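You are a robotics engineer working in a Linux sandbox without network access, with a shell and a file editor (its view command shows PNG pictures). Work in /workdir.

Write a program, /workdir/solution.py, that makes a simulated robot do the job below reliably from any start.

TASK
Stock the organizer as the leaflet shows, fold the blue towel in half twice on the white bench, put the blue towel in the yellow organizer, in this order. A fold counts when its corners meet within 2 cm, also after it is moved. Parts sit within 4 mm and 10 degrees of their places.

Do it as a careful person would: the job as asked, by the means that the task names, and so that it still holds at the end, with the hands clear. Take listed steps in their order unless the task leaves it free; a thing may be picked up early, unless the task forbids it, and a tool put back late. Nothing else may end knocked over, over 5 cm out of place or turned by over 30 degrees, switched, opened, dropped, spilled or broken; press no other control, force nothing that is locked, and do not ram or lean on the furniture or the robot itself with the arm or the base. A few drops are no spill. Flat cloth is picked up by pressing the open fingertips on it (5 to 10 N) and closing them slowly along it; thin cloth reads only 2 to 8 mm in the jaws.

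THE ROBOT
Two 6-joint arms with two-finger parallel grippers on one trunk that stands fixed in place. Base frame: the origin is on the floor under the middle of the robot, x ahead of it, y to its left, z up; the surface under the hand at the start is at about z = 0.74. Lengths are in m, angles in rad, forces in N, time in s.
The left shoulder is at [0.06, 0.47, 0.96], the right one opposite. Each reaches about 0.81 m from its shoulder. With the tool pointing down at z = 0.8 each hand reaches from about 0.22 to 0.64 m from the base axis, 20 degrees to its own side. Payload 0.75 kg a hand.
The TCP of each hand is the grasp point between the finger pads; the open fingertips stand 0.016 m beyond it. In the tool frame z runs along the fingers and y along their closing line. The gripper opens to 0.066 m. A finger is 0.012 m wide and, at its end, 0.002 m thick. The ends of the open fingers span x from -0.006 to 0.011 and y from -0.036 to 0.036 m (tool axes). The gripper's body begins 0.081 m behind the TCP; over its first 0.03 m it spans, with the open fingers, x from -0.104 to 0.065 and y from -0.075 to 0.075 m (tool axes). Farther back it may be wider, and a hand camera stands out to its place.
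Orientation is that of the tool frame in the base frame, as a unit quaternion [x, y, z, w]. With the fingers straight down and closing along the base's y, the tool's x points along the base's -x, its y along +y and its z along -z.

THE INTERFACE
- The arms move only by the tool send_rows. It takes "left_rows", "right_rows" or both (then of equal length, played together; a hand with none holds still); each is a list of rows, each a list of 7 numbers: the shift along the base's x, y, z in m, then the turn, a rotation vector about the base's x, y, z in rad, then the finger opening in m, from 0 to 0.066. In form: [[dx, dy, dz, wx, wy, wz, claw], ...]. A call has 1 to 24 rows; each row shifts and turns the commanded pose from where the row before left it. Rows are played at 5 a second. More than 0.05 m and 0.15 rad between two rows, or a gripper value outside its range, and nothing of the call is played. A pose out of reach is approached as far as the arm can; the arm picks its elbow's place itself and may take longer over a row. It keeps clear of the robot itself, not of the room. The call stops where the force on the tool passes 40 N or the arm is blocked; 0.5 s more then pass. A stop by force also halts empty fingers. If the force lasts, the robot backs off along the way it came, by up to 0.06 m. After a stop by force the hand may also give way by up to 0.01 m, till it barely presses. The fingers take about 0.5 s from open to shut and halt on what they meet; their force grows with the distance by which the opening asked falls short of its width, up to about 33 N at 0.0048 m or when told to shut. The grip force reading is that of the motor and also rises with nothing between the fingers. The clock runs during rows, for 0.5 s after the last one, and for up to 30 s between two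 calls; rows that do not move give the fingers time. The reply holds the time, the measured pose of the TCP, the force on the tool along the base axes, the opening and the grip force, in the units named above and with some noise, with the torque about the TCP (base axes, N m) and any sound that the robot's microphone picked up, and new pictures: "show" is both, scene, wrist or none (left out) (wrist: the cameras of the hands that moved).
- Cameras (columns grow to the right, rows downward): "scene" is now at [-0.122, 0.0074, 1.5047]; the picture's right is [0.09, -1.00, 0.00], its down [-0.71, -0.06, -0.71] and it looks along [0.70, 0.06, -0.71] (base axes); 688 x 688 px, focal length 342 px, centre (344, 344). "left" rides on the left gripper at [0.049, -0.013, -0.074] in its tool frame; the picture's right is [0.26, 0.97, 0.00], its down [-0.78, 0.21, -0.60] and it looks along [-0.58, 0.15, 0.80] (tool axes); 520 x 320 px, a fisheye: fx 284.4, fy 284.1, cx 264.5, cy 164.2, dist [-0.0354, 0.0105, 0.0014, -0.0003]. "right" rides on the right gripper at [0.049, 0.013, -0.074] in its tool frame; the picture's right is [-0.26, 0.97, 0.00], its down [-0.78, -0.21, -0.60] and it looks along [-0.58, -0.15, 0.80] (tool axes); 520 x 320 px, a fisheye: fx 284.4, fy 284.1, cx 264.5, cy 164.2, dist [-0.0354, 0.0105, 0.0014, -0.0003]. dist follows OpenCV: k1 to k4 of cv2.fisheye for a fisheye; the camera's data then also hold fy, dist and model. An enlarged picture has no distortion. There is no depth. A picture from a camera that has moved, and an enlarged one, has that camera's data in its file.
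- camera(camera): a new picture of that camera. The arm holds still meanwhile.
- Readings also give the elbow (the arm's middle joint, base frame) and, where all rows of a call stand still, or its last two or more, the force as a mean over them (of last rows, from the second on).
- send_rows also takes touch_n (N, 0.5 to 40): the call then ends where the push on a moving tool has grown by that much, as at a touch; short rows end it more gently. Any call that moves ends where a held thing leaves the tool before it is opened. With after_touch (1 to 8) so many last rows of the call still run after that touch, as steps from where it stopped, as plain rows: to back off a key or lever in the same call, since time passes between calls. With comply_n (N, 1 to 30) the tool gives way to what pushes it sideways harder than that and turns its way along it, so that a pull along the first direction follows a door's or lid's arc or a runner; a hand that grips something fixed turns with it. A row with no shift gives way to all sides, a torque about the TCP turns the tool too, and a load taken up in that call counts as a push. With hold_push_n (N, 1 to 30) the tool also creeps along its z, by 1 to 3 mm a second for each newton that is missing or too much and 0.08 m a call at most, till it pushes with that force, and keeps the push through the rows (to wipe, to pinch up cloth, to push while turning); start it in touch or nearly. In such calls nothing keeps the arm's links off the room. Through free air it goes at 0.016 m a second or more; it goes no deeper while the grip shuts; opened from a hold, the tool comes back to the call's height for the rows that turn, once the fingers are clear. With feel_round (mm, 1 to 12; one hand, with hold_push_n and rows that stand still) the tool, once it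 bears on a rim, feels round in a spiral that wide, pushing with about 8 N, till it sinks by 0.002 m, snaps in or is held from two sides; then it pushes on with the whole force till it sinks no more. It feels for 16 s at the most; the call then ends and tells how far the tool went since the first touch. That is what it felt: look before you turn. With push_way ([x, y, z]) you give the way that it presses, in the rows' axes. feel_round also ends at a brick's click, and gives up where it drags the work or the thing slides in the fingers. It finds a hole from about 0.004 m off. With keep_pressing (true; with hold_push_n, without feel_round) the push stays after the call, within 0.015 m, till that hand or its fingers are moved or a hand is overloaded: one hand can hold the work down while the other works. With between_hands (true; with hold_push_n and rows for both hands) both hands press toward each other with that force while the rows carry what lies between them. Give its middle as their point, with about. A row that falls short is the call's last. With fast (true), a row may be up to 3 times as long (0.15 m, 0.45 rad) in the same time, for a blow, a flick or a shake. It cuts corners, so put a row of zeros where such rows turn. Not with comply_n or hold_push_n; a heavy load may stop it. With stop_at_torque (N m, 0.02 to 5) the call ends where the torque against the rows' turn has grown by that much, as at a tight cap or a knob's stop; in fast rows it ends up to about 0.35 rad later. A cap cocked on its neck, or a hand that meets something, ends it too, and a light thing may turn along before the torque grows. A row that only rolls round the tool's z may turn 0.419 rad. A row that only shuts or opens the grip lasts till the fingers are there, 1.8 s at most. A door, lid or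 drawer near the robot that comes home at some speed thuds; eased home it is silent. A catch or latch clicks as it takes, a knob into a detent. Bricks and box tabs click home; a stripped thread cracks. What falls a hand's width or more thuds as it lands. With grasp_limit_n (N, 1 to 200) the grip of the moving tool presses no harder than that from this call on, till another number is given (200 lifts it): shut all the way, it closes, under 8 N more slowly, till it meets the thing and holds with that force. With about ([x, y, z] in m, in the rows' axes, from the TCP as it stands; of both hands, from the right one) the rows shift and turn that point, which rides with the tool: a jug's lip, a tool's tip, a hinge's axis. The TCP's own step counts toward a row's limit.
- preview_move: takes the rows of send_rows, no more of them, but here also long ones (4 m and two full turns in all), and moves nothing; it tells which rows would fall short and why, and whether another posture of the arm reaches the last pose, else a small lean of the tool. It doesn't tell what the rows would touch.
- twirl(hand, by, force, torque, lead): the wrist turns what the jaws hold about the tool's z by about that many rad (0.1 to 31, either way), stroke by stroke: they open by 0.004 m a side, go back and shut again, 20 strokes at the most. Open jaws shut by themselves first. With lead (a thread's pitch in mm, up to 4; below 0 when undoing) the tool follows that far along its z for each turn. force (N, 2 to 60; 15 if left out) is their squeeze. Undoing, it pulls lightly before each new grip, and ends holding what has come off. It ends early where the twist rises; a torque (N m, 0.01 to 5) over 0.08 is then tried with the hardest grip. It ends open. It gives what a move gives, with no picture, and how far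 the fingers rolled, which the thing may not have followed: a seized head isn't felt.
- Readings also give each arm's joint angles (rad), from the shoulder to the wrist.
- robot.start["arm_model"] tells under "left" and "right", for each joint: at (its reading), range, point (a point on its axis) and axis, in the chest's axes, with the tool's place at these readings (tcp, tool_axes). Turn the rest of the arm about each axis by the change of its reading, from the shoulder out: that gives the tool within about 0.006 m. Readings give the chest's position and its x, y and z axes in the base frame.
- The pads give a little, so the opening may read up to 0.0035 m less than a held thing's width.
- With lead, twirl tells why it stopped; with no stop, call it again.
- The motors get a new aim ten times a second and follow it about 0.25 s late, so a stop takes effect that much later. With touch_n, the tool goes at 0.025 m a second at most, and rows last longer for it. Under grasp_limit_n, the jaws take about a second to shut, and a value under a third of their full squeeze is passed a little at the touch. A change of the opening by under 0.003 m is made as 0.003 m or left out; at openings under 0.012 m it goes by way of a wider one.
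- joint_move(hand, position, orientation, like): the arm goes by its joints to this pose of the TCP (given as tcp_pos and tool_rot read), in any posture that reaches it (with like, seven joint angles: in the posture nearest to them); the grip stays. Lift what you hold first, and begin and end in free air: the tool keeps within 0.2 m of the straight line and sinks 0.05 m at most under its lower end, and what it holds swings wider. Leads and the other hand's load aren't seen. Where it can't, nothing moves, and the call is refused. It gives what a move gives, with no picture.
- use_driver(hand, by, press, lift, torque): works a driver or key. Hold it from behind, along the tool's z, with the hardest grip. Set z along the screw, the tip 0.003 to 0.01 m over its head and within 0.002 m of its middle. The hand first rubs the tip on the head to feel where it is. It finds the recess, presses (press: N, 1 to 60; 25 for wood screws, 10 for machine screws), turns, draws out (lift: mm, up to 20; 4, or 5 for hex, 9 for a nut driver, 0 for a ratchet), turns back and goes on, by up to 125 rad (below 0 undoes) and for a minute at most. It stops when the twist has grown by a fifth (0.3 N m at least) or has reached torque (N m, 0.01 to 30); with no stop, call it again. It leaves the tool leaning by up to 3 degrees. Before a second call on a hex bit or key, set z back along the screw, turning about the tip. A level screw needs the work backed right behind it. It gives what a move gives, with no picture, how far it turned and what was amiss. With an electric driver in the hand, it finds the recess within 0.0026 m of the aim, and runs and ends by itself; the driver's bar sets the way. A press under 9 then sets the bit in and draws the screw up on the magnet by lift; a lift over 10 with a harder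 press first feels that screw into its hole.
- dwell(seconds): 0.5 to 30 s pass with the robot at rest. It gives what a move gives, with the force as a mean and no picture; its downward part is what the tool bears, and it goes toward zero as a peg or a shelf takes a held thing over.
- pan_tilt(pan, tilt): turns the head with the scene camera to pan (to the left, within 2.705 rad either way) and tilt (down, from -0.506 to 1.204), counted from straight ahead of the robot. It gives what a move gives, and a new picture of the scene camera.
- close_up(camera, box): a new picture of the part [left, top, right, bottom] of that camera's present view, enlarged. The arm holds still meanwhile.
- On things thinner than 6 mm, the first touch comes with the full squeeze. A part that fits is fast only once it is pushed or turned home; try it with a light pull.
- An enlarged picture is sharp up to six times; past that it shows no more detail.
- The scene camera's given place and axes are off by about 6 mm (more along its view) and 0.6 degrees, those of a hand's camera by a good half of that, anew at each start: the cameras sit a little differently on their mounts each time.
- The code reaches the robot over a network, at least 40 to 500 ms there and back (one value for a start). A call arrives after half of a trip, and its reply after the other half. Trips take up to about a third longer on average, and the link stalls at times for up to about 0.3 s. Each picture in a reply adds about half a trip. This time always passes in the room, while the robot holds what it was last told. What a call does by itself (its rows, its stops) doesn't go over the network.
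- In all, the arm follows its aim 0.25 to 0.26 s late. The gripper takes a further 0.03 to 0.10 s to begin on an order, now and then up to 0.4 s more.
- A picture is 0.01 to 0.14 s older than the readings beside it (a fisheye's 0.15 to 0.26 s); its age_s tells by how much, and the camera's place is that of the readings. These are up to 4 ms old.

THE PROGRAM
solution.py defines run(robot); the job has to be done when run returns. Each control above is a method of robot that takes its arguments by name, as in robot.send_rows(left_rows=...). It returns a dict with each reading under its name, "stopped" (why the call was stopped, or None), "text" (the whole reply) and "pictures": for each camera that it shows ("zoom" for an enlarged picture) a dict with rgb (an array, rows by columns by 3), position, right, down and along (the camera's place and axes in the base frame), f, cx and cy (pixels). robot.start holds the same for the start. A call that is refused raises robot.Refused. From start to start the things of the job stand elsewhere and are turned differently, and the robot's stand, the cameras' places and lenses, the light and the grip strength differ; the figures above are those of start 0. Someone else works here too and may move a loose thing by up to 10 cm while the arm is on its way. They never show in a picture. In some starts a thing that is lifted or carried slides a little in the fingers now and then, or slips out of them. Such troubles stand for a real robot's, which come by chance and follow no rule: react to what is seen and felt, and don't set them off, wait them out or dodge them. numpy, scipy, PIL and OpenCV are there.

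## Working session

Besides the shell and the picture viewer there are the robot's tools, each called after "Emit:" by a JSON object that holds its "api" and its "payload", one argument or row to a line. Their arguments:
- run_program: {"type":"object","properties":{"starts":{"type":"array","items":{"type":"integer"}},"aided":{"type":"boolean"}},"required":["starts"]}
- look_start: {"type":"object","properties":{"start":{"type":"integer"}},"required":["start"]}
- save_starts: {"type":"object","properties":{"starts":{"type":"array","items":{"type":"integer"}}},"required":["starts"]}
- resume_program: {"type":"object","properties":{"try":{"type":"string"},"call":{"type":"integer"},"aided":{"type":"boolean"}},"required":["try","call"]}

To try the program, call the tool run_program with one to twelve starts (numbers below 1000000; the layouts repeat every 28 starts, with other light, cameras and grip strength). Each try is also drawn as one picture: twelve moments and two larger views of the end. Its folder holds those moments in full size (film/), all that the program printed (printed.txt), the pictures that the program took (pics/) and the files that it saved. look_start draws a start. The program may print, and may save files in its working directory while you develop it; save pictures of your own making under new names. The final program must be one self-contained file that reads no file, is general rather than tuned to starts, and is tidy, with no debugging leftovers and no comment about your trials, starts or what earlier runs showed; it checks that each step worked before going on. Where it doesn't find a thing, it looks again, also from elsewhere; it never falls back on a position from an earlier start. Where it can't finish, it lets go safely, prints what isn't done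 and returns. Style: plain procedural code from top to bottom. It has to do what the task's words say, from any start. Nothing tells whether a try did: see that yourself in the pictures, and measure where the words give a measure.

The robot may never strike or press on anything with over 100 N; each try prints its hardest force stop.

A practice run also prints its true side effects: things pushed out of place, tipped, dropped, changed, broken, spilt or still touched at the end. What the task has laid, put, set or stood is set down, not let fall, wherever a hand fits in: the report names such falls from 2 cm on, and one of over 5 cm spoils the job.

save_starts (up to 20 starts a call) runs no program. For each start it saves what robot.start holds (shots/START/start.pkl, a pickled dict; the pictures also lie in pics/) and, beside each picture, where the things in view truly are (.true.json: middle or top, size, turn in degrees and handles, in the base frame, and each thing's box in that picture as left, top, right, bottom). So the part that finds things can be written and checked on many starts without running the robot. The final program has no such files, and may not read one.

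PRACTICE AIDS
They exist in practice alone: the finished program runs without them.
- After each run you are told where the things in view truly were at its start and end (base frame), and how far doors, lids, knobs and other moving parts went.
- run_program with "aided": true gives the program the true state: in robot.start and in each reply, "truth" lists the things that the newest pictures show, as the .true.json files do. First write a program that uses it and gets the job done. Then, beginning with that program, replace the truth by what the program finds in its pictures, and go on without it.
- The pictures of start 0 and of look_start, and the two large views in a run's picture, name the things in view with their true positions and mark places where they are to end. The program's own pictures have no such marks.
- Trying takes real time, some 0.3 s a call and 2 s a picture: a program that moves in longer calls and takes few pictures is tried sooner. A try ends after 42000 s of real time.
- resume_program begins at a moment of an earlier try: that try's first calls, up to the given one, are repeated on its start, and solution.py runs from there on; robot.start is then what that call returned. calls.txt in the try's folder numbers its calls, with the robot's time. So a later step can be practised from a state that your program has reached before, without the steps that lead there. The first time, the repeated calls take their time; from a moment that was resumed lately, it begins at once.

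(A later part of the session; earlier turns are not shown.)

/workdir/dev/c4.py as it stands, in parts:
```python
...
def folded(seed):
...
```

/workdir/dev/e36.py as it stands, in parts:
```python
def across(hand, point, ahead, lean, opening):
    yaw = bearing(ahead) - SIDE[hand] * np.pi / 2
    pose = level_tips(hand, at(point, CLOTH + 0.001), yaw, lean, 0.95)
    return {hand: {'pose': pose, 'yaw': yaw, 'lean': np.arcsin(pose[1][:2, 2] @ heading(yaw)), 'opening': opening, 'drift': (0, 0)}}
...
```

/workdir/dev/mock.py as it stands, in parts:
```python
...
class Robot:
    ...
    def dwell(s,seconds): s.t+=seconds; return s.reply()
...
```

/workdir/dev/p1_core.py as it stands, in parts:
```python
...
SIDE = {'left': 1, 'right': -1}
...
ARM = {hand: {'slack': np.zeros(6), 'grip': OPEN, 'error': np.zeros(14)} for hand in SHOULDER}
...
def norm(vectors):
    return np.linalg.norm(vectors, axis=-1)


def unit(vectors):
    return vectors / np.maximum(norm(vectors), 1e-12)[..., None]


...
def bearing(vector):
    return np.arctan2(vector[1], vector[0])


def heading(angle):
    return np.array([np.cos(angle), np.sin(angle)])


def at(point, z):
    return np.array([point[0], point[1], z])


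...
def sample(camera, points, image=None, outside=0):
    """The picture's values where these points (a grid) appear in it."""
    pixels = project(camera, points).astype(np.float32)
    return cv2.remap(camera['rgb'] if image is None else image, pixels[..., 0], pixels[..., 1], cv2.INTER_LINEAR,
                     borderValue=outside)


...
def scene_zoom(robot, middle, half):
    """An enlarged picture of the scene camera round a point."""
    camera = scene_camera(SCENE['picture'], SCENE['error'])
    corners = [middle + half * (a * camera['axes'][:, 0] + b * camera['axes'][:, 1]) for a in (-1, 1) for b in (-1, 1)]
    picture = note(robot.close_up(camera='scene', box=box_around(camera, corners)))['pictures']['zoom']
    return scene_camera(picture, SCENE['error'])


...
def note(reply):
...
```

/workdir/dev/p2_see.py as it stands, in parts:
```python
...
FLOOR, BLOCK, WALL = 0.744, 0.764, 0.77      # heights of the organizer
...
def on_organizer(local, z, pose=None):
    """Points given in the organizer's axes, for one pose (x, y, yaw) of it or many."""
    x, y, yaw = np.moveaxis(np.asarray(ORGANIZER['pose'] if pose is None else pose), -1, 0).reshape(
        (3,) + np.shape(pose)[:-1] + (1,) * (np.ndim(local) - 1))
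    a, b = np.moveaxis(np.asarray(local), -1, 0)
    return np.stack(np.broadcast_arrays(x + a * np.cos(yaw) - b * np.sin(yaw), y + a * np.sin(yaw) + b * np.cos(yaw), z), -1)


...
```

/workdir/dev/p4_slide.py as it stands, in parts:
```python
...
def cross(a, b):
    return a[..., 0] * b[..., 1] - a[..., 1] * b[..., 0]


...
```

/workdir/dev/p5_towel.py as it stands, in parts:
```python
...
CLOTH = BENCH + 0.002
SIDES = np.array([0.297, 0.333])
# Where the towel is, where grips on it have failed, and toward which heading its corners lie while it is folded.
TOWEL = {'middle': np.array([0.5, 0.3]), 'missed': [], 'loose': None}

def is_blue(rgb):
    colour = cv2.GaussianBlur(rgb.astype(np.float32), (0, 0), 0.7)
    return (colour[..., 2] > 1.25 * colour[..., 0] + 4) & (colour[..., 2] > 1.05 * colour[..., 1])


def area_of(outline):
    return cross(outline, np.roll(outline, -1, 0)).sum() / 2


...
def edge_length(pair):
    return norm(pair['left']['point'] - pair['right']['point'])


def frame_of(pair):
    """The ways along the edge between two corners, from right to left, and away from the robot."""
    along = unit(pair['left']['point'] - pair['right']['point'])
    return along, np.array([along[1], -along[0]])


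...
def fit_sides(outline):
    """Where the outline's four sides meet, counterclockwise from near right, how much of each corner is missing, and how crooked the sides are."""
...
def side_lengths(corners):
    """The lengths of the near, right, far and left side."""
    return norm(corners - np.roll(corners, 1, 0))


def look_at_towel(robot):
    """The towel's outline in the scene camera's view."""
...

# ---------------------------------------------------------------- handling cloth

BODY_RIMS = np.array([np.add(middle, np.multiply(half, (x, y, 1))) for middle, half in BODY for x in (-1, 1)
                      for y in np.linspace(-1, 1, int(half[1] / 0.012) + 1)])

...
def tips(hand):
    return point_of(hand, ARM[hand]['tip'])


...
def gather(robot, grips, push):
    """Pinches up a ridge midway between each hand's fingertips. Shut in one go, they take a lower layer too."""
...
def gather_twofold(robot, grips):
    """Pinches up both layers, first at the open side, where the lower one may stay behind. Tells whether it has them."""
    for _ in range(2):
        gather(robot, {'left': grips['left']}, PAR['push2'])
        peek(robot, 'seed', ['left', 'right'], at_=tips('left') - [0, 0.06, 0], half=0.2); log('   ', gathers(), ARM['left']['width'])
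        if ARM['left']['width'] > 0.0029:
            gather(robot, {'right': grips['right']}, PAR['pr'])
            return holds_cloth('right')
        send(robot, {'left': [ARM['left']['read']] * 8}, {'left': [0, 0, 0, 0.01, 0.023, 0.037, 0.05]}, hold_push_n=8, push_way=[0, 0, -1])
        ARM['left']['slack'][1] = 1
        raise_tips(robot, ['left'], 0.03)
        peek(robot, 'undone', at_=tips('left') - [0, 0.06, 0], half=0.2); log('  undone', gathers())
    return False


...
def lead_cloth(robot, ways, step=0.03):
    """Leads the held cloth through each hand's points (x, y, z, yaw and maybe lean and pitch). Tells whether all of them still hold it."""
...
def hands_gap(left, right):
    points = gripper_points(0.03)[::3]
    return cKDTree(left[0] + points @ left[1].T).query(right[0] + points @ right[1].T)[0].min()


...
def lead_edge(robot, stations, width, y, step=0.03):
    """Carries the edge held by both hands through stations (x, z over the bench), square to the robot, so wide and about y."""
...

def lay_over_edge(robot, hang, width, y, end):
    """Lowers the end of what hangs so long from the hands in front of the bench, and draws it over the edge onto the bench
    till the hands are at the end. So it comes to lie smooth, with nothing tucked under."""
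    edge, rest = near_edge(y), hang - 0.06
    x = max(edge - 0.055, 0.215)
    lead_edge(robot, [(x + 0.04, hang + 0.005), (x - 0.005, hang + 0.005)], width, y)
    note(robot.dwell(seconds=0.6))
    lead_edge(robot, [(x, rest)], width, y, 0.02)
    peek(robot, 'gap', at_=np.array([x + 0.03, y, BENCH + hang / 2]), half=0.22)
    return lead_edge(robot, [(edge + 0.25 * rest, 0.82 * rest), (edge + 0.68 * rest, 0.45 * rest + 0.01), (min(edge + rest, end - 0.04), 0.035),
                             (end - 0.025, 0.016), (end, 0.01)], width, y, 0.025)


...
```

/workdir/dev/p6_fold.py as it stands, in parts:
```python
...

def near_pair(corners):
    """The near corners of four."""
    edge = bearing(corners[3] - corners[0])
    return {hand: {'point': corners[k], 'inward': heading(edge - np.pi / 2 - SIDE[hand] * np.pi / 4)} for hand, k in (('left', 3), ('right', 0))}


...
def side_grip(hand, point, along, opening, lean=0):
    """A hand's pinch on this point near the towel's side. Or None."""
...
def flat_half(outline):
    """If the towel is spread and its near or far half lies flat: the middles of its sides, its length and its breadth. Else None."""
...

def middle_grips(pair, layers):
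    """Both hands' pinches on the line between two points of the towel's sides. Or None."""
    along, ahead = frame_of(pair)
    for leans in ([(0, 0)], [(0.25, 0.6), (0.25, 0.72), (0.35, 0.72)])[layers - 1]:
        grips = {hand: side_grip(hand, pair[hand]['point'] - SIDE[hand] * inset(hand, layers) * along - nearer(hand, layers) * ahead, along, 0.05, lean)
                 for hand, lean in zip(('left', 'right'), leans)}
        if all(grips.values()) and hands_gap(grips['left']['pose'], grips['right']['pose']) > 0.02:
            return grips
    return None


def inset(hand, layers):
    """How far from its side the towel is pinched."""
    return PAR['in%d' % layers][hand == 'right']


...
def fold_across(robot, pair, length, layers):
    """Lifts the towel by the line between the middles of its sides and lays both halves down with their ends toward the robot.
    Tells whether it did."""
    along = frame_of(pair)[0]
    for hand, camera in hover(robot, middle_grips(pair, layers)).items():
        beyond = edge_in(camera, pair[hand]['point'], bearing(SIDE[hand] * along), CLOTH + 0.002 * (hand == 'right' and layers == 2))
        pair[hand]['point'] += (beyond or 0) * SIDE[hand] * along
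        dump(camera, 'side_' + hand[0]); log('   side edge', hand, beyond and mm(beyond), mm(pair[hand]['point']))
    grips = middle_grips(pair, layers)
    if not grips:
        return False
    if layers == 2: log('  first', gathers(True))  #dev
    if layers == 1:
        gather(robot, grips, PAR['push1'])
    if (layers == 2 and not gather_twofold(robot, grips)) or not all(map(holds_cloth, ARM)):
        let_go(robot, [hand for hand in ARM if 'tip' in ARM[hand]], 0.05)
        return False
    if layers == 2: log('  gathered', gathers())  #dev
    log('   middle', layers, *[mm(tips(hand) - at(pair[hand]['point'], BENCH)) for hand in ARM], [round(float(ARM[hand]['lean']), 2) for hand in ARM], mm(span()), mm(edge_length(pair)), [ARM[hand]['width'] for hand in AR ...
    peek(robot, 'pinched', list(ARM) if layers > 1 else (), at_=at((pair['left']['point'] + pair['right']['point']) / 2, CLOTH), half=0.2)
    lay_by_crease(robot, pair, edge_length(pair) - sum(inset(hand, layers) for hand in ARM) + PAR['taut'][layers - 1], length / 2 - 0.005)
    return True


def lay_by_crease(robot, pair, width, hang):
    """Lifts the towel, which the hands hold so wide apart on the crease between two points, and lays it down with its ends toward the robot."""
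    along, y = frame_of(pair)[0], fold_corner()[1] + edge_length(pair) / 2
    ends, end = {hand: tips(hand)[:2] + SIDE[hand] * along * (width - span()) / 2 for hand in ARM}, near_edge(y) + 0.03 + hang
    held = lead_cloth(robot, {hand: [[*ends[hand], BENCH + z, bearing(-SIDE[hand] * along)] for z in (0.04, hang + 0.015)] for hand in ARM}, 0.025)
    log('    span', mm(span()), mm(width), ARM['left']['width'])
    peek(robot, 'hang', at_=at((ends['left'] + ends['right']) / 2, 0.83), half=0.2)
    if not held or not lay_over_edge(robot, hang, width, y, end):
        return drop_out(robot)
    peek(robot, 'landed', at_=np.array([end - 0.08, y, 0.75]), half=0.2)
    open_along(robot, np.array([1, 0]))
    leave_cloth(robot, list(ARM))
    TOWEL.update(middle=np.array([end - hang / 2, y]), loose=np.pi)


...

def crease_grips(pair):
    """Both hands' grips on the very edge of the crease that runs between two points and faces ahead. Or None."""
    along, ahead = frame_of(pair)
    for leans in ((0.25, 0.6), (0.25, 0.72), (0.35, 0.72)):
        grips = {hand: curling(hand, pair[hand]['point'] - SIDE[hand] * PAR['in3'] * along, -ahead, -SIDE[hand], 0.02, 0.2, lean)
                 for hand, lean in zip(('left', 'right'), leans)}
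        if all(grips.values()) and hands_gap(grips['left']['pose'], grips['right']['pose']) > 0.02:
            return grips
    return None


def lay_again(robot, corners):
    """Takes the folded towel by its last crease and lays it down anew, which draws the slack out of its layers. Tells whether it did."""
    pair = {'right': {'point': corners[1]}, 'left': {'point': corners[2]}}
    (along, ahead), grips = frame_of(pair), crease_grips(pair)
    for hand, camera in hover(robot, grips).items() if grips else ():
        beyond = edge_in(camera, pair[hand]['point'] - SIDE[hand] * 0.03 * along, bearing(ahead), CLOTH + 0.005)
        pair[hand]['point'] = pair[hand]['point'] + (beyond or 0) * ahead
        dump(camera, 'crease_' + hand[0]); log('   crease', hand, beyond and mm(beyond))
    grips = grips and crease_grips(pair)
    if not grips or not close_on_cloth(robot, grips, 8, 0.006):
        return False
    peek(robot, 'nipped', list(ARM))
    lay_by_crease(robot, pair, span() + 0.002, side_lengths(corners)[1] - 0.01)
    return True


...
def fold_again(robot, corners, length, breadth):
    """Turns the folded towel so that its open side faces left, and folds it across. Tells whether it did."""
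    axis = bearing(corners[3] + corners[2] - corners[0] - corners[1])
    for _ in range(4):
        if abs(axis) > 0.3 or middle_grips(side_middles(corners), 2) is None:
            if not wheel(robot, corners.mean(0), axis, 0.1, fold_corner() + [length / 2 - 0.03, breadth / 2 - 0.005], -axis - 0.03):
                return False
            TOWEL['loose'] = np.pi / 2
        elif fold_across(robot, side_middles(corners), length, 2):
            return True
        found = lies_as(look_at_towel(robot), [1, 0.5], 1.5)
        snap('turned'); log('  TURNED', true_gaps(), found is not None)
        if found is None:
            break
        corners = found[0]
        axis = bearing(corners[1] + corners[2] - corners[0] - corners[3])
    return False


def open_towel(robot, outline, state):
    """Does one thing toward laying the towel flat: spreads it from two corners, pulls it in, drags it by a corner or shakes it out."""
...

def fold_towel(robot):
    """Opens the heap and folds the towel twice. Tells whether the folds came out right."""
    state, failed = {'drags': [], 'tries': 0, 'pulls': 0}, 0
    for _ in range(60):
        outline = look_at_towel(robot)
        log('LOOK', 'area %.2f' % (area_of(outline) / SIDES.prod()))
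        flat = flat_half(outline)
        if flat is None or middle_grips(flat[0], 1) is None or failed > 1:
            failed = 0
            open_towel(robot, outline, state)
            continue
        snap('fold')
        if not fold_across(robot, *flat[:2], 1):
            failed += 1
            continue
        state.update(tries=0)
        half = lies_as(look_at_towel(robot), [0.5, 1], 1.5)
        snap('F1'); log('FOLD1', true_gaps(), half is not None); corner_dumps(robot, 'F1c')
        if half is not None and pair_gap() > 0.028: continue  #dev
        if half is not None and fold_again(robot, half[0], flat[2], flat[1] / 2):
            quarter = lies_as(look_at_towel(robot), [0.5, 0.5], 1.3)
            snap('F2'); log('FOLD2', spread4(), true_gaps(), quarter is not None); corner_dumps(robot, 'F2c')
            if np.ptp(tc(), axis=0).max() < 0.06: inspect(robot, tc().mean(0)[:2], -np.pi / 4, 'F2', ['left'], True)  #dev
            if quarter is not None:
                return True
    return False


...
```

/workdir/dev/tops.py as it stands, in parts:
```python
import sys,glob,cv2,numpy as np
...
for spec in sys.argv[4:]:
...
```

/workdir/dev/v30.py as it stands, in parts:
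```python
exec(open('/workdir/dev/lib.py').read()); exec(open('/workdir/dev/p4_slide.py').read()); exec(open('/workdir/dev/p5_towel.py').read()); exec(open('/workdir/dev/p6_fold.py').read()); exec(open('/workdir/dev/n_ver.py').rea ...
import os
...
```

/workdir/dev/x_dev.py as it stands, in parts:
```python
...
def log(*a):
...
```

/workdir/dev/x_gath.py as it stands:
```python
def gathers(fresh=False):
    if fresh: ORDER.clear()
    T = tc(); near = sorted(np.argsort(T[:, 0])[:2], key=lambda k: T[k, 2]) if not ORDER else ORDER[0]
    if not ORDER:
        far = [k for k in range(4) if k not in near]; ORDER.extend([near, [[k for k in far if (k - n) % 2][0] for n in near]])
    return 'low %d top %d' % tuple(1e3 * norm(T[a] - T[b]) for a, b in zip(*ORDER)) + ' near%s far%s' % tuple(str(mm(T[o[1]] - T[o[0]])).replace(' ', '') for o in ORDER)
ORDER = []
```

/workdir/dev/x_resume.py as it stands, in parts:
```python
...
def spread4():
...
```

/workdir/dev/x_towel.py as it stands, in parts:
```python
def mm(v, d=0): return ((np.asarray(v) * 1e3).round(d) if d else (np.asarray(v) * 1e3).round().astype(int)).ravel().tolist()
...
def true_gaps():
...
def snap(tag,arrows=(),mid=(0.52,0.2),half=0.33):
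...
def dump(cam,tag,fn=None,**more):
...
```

```bash
cd /workdir; cp dev/p5_towel.py dev/old_p5_114.py; cp dev/p6_fold.py dev/old_p6_114.py; python3 - <<'EOF'
import re
s=open('dev/p5_towel.py').read()
s=s.replace('''def lay_over_edge(robot, hang, width, y, end):
    """Lowers the end of what hangs so long from the hands in front of the bench, and draws it over the edge onto the bench
    till the hands are at the end. So it comes to lie smooth, with nothing tucked under."""''','''def lay_over_edge(robot, hang, width, y, end, pitch=0):
    """Lowers the end of what hangs so long from the hands in front of the bench, and draws it over the edge onto the bench
    till the hands are at the end. So it comes to lie smooth, with nothing tucked under.
    With the left fingers pitched back, the layers between them bend less and stay even."""''')
s=s.replace('''    note(robot.dwell(seconds=0.6))
    lead_edge(robot, [(x, rest)]''','''    if pitch:
        lead_cloth(robot, {'left': [[*tips('left'), ARM['left']['yaw'], ARM['left']['lean'], pitch]]})
    note(robot.dwell(seconds=0.6))
    lead_edge(robot, [(x, rest)]''')
s=s.replace('''

# ---------------------------------------------------------------- handling cloth
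''','''

def stack_spread(camera, corner, inward, level):
    """How far apart a camera shows the layers at a corner of the folded towel, along its two sides:
    from the steps in the outline, and from the dark lines that edges draw on the layers under them."""
    steps = np.stack(np.meshgrid(*[np.arange(-0.03, 0.07, 0.0005)] * 2, indexing='ij'), -1)
    patch = sample(camera, on_organizer(steps, level, np.r_[corner, inward - np.pi / 4]))
    blue = cv2.morphologyEx(is_blue(patch).astype(np.uint8), cv2.MORPH_CLOSE, np.ones((5, 5)))
    if blue.mean() < 0.1:
        return np.full(2, np.inf)
    rim = max(cv2.findContours(blue, cv2.RETR_EXTERNAL, cv2.CHAIN_APPROX_NONE)[0], key=cv2.contourArea)[:, 0, ::-1].astype(float)
    rim = sum(np.roll(rim if area_of(rim) > 0 else rim[::-1], shift, 0) for shift in (-1, 0, 1)) / 3
    ahead, behind = unit(np.roll(rim, -7, 0) - rim), unit(np.roll(rim, 7, 0) - rim)
    found = rim[(cross(ahead, behind) > 0) & ((ahead * behind).sum(1) > -0.77) & (rim.max(1) < 190)]
    if not len(found):
        return np.full(2, np.inf)
    grey, inmost = cv2.GaussianBlur(patch.sum(2).astype(np.float32), (0, 0), 0.8), found.max(0)
    for axis, shape in enumerate(((1, 9), (9, 1))):
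        dark = cv2.blur(cv2.morphologyEx(grey, cv2.MORPH_BLACKHAT, np.ones(shape)) / grey.clip(1), shape)
        dark = np.moveaxis((dark > 0.08) & (blue > 0), axis, 0)[min(int(found[:, axis].max()) + 16, 190):][:50]
        inmost[1 - axis] = max(inmost[1 - axis], np.median((dark * np.arange(len(blue))).max(1)))
    return 0.0005 * (inmost - found.min(0))


def spread_at(robot, corners, k, level=CLOTH):
    """How far apart the layers lie at one of the four corners, along the side that follows it and the one before it."""
    inward = bearing(unit(corners[[(k + 1) % 4, k - 1]] - corners[k]).sum(0))
    camera = scene_zoom(robot, at(corners[k] + 0.028 * heading(inward), level), 0.075)
    dump(camera, 'stack'); log('   stack', k, stack_spread(camera, corners[k], inward, level).round(3))
    return stack_spread(camera, corners[k], inward, level)


# ---------------------------------------------------------------- handling cloth
''')
open('dev/p5_towel.py','w').write(s)

s=open('dev/p6_fold.py').read()
def cut(s,name):
    m=re.search(r'^def %s\(.*?(?=^def |^# ---|\Z)'%name,s,re.S|re.M); return s[:m.start()]+s[m.end():]
def put(s,name,new):
    m=re.search(r'^def %s\(.*?(?=^def |^# ---|\Z)'%name,s,re.S|re.M); return s[:m.start()]+new.strip('\n')+'\n\n\n'+s[m.end():]
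for n in ('crease_grips','lay_again','inset','nearer'): s=cut(s,n)
s=put(s,'lies_as','''
def lies_as(outline, shares):
    """The corners of the towel, if it lies flat with these shares of its sides ahead and across. Else None."""
    corners, missing, crooked = fit_sides(outline)
    log('   fit', shares, corners is not None and (mm(side_lengths(corners)), mm(missing), mm(crooked), mm(corners[0])))
    if crooked < 0.008 and missing.max() < 0.016:
        for sides in (SIDES[::-1], SIDES):
            if np.abs(side_lengths(corners) - np.tile((sides * shares)[::-1], 2) - 0.003).max() < 0.0135:
                return corners
    return None


def folded_once(robot):
    """The corners of the towel, if it lies folded in half with its ends meeting at the near side. Else None."""
    corners = lies_as(look_at_towel(robot), [0.5, 1])
    return corners if corners is not None and all(norm(spread_at(robot, corners, k)) < 0.015 for k in (0, 3)) else None


def folded_twice(robot):
    """Whether the towel lies folded in four with its corners meeting at the near left. Halves that lie askew widen the near side."""
    corners = lies_as(look_at_towel(robot), [0.5, 0.5])
    if corners is None:
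        return False
    near, _, far, _ = side_lengths(corners)
    return norm(np.maximum(spread_at(robot, corners, 3), [near - far, 0])) < 0.0175
''')
s=put(s,'middle_grips','''
def middle_grips(pair, layers):
    """Both hands' pinches on the line between two points of the towel's sides. Or None."""
    along, ahead = frame_of(pair)
    nearer = {'left': 0.001, 'right': 0.001 if layers == 1 else np.interp(edge_length(pair), [0.148, 0.16], [0.003, -0.003])}
    for leans in ([(0, 0)], [(0.25, 0.6), (0.25, 0.72), (0.35, 0.72)])[layers - 1]:
        grips = {hand: side_grip(hand, pair[hand]['point'] - SIDE[hand] * INSET[layers] * along - nearer[hand] * ahead, along, 0.05, lean)
                 for hand, lean in zip(('left', 'right'), leans)}
        if all(grips.values()) and hands_gap(grips['left']['pose'], grips['right']['pose']) > 0.02:
            return grips
    return None
''')
s=s.replace('''
def near_pair(corners):''','''
# By the number of layers: how far from its sides the towel is pinched, and how far the hands part again as it hangs.
INSET, TAUT = {1: 0.016, 2: 0.02}, {1: 0.01, 2: 0.003}


def near_pair(corners):''')
s=cut(s,'near_pair')
s=s.replace("gather(robot, grips, PAR['push1'])","gather(robot, grips, 12)")
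s=s.replace("edge_length(pair) - sum(inset(hand, layers) for hand in ARM) + PAR['taut'][layers - 1], length / 2 - 0.005)","edge_length(pair) - 2 * INSET[layers] + TAUT[layers], length / 2 - 0.005, 0.45 * (layers - 1))")
s=s.replace("def lay_by_crease(robot, pair, width, hang):","def lay_by_crease(robot, pair, width, hang, pitch):").replace("lay_over_edge(robot, hang, width, y, end):","lay_over_edge(robot, hang, width, y, end, pitch):")
s=s.replace('''        found = lies_as(look_at_towel(robot), [1, 0.5], 1.5)
        snap('turned'); log('  TURNED', true_gaps(), found is not None)
        if found is None:
            break
        corners = found[0]
''','''        corners = lies_as(look_at_towel(robot), [1, 0.5])
        snap('turned'); log('  TURNED', true_gaps(), corners is not None)
        if corners is None:
            break
''')
s=put(s,'fold_towel','''
def fold_towel(robot):
    """Opens the towel and folds it twice, till the folds come out right. Tells whether they did."""
    state, failed = {'drags': [], 'tries': 0, 'pulls': 0}, 0
    while TOWEL['steps'] < 110:
        TOWEL['steps'] += 1
        outline = look_at_towel(robot)
        log('LOOK', 'area %.2f' % (area_of(outline) / SIDES.prod()))
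        flat = flat_half(outline)
        if flat is None or middle_grips(flat[0], 1) is None or failed > 1:
            failed = 0
            open_towel(robot, outline, state)
            continue
        snap('fold')
        if not fold_across(robot, *flat[:2], 1):
            failed += 1
            continue
        state.update(tries=0)
        half = folded_once(robot)
        snap('F1'); log('FOLD1', true_gaps(), half is not None)
        if half is not None and fold_again(robot, half, flat[2], flat[1] / 2):
            good = folded_twice(robot)
            snap('F2'); log('FOLD2', spread4(), true_gaps(), good)
            if good:
                return True
    return False
''')
s+='''

def folded_in_tray(robot):
    """Whether the towel's corners still meet."""
    outline = look_at_towel(robot)
    corners = fit_sides(outline)[0]
    if corners is None or not 0.85 < area_of(outline) / SIDES.prod() * 4 < 1.2:
        return False
    return norm(spread_at(robot, corners, np.argmax(corners @ heading(TOWEL['loose'])), FLOOR + 0.002)) < 0.0195
'''
open('dev/p6_fold.py','w').write(s)
s=open('dev/p5_towel.py').read()
s=s.replace("PAR['push2']","15").replace("PAR['pr']","19").replace("'missed': [], 'loose': None}","'missed': [], 'loose': None, 'steps': 0}").replace("# Where the towel is, where grips on it have failed, and toward which heading its corners lie while it is folded.","# Where the towel is, where grips on it have failed, toward which heading its corners lie while it is folded, and how often it was handled.")
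open('dev/p5_towel.py','w').write(s)
EOF
grep -n "PAR\|near_pair" dev/p*.py dev/t27.py dev/x_gath.py; grep -E "STOP|hang|shake|drag|pair|LOOK" runs/108_start7/log.txt | cut -c1-110 | tail -45
```

```text
dev/t27.py:11:    TOP['towel'] = False; TOP['heights'] = widened(height_map(), 0.012); global pair_gap; pair_gap = lambda: 0; PAR.update(open1=0.05,open2=0.058,push1=13,push2=20)
49 LOOK area 0.25
49 TOP 0 drag 0.00 0.28 [508, 411, 741, 472, 345, 779, 486, 354, 769, 660, 499, 741]
62   STOP row 4 (left hand): the held thing left the tool; the commanded pose is  [3.0, -1.7, 4.2] [-1.4, -0.2
83 LOOK area 0.61
83 TOP 1 drag 0.15 0.65 [459, 359, 746, 319, 205, 741, 359, 9, 755, 635, 88, 741]
110 LOOK area 0.73
110 TOP 2 drag 0.00 0.76 [552, 680, 752, 356, 473, 741, 418, 313, 761, 698, 384, 741]
138 LOOK area 0.96
138 TOP 3 pair 0.47 0.98 [723, 217, 743, 511, 416, 741, 283, 172, 741, 502, -19, 741]
198 LOOK area 0.99
221    hang [448, 333, 766, 441, 330, 767, 435, -2, 753, 437, 5, 759] [] 1-0[-7,-3,1] 3-2[2,7,6]
288 LOOK area 0.49
304 LOOK area 0.49
304 TOP 11 shake 0.00 0.5 [676, 134, 741, 672, 137, 744, 342, 140, 754, 349, 132, 751]
336 LOOK area 0.38
336 TOP 12 drag 0.06 0.4 [458, 92, 741, 462, 241, 741, 412, 450, 750, 439, 175, 743]
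364 LOOK area 0.40
364 TOP 13 drag 0.06 0.4 [361, -56, 741, 406, 109, 741, 416, 319, 741, 366, 41, 743]
389 LOOK area 0.43
389 TOP 14 drag 0.00 0.43 [403, 138, 741, 410, 317, 741, 409, 550, 744, 384, 271, 755]
415 LOOK area 0.45
415 TOP 15 drag 0.09 0.46 [364, -6, 741, 384, 196, 741, 378, 414, 743, 358, 139, 755]
447 LOOK area 0.52
447 TOP 16 pair 0.12 0.52 [358, -51, 741, 425, 105, 741, 470, 328, 744, 374, 96, 755]
474   STOP row 4 (left hand): the held thing left the tool; the commanded pose is  [-2.9, 2.0, 1.1] [-2.2, -4.
515 LOOK area 0.69
515 TOP 17 pair 0.82 0.68 [603, 8, 741, 380, 66, 741, 450, 395, 741, 526, 311, 742]
567 LOOK area 1.00
```

```bash
cd /workdir; python3 dev/tops.py 108 300 6 7 3:8-17
```

```text
Traceback (most recent call last):
  File "/workdir/dev/tops.py", line 11, in <module>
    cv2.imwrite('view/a.png',np.vstack([np.hstack(r+[r[0]*0]*(n-len(r))) for r in rows]))
                                        ~~~~~~~~~^^^^^^^^^^^^^^^^^^^^^^^
ValueError: all the input array dimensions except for the concatenation axis must match exactly, but along dimension 0, the array at index 0 has size 300 and the array at index 1 has size 234
```

View /workdir/view/a.png

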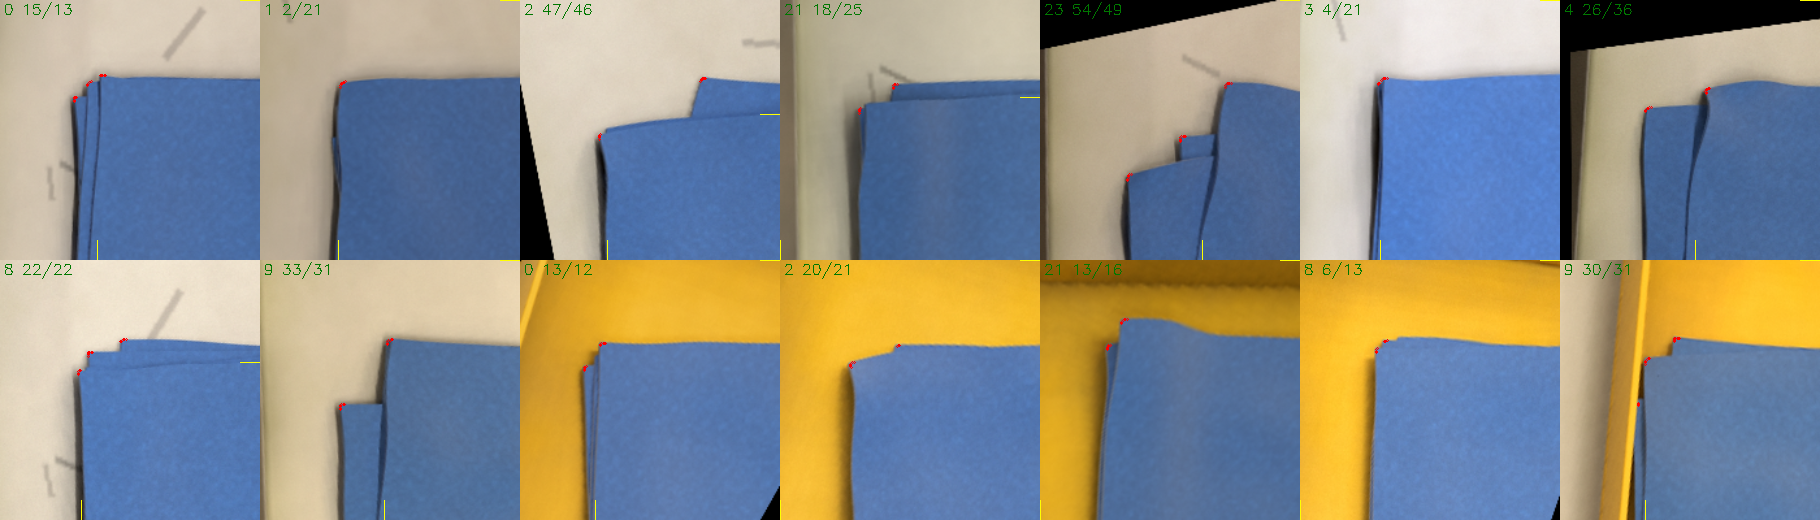

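```bash
cd /workdir; awk '$1>=235 && $1<=305' runs/108_start7/log.txt | grep -vE "bear|aimed|over|down" | cut -c1-170; cat dev/tops.py; python3 dev/tops.py 108 300 6 7:11-17 3:8-17
```

```text
237    fit [0.5, 1] ([334, 151, 339, 153], [9, 2, 2, 5], [3], [333, 6])
237 TOP 5 F1 0.52 [337, 343, 741, 333, 338, 744, 334, 6, 754, 342, 14, 751]
237 FOLD1 1-0[-4,-5,3] 2-3[-8,-8,3] True
237    wheel (np.float64(0.05057226342043071), np.float64(0.0015288683757441746), np.float64(0.7869270317731925)) 1.5723251951706407 -1.6023251951706408
250    wheeled ([2, -1, 1], array([ 1.2, -1.5, 10.5])) ([14, -1, 0], array([ 2.6, -7.8, 16.3]))
258    fit [1, 0.5] ([145, 340, 145, 334], [3, 3, 3, 2], [2], [260, 1])
258 TOP 6 turned 0.51 [611, 134, 741, 607, 137, 744, 275, 146, 749, 282, 138, 747]
258   TURNED 1-0[-4,3,3] 2-3[-7,8,2] True
263    side edge left [-1] [443, 140]
263    side edge right [4] [430, -8]
268    fit [1, 0.5] ([145, 340, 145, 334], [3, 3, 3, 2], [2], [260, 1])
268 TOP 7 turned 0.51 [611, 134, 741, 607, 137, 744, 275, 146, 749, 282, 138, 747]
268   TURNED 1-0[-4,3,3] 2-3[-7,8,2] True
273    side edge left [-2] [443, 140]
273    side edge right [3] [430, -7]
278    fit [1, 0.5] ([145, 340, 145, 334], [3, 3, 3, 2], [2], [260, 1])
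278 TOP 8 turned 0.51 [611, 134, 741, 607, 137, 744, 275, 146, 749, 282, 138, 747]
278   TURNED 1-0[-4,3,3] 2-3[-7,8,2] True
284    side edge left [-1] [443, 140]
284    side edge right [4] [430, -7]
288    fit [1, 0.5] ([145, 340, 145, 334], [3, 3, 3, 2], [2], [260, 1])
288 TOP 9 turned 0.51 [611, 134, 741, 607, 137, 744, 275, 146, 749, 282, 138, 747]
288   TURNED 1-0[-4,3,3] 2-3[-7,8,2] True
288 LOOK area 0.49
288 TOP 10 pull 0.00 0.51 [610, 134, 741, 606, 137, 744, 274, 146, 749, 281, 138, 747]
298    shoved left [-1, -10, 1] [-17, -12, -5] [-3.6 -2.  15.8]
304 LOOK area 0.49
304 TOP 11 shake 0.00 0.5 [676, 134, 741, 672, 137, 744, 342, 140, 754, 349, 132, 751]
304    pinch left effort 0.00 c3[-2,-7,9]
import sys,glob,cv2,numpy as np
# tops.py run size cols start:first-last ...
run,size,mc=sys.argv[1],int(sys.argv[2]),int(sys.argv[3]); rows=[]
for spec in sys.argv[4:]:
    s,*r=spec.split(':'); F=sorted(glob.glob(f'runs/{run}_start{s}/top*.png'))
    if r: a,b=map(int,r[0].split('-')); F=F[a:b+1]
    ims=[cv2.putText(cv2.resize(cv2.imread(f),(size,size),interpolation=cv2.INTER_AREA),s+'.'+f[-6:-4],(int(size*.13),int(size*.26)),0,0.45,(0,0,200),1) for f in F]
    rows+=[i[int(size*.2):int(size*.98),int(size*.12):int(size*.98)] if len(r) else i for i in ims]
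rows=[rows[i:i+mc] for i in range(0,len(rows),mc)]
n=max(map(len,rows))
cv2.imwrite('view/a.png',np.vstack([np.hstack(r+[r[0]*0]*(n-len(r))) for r in rows]))
```

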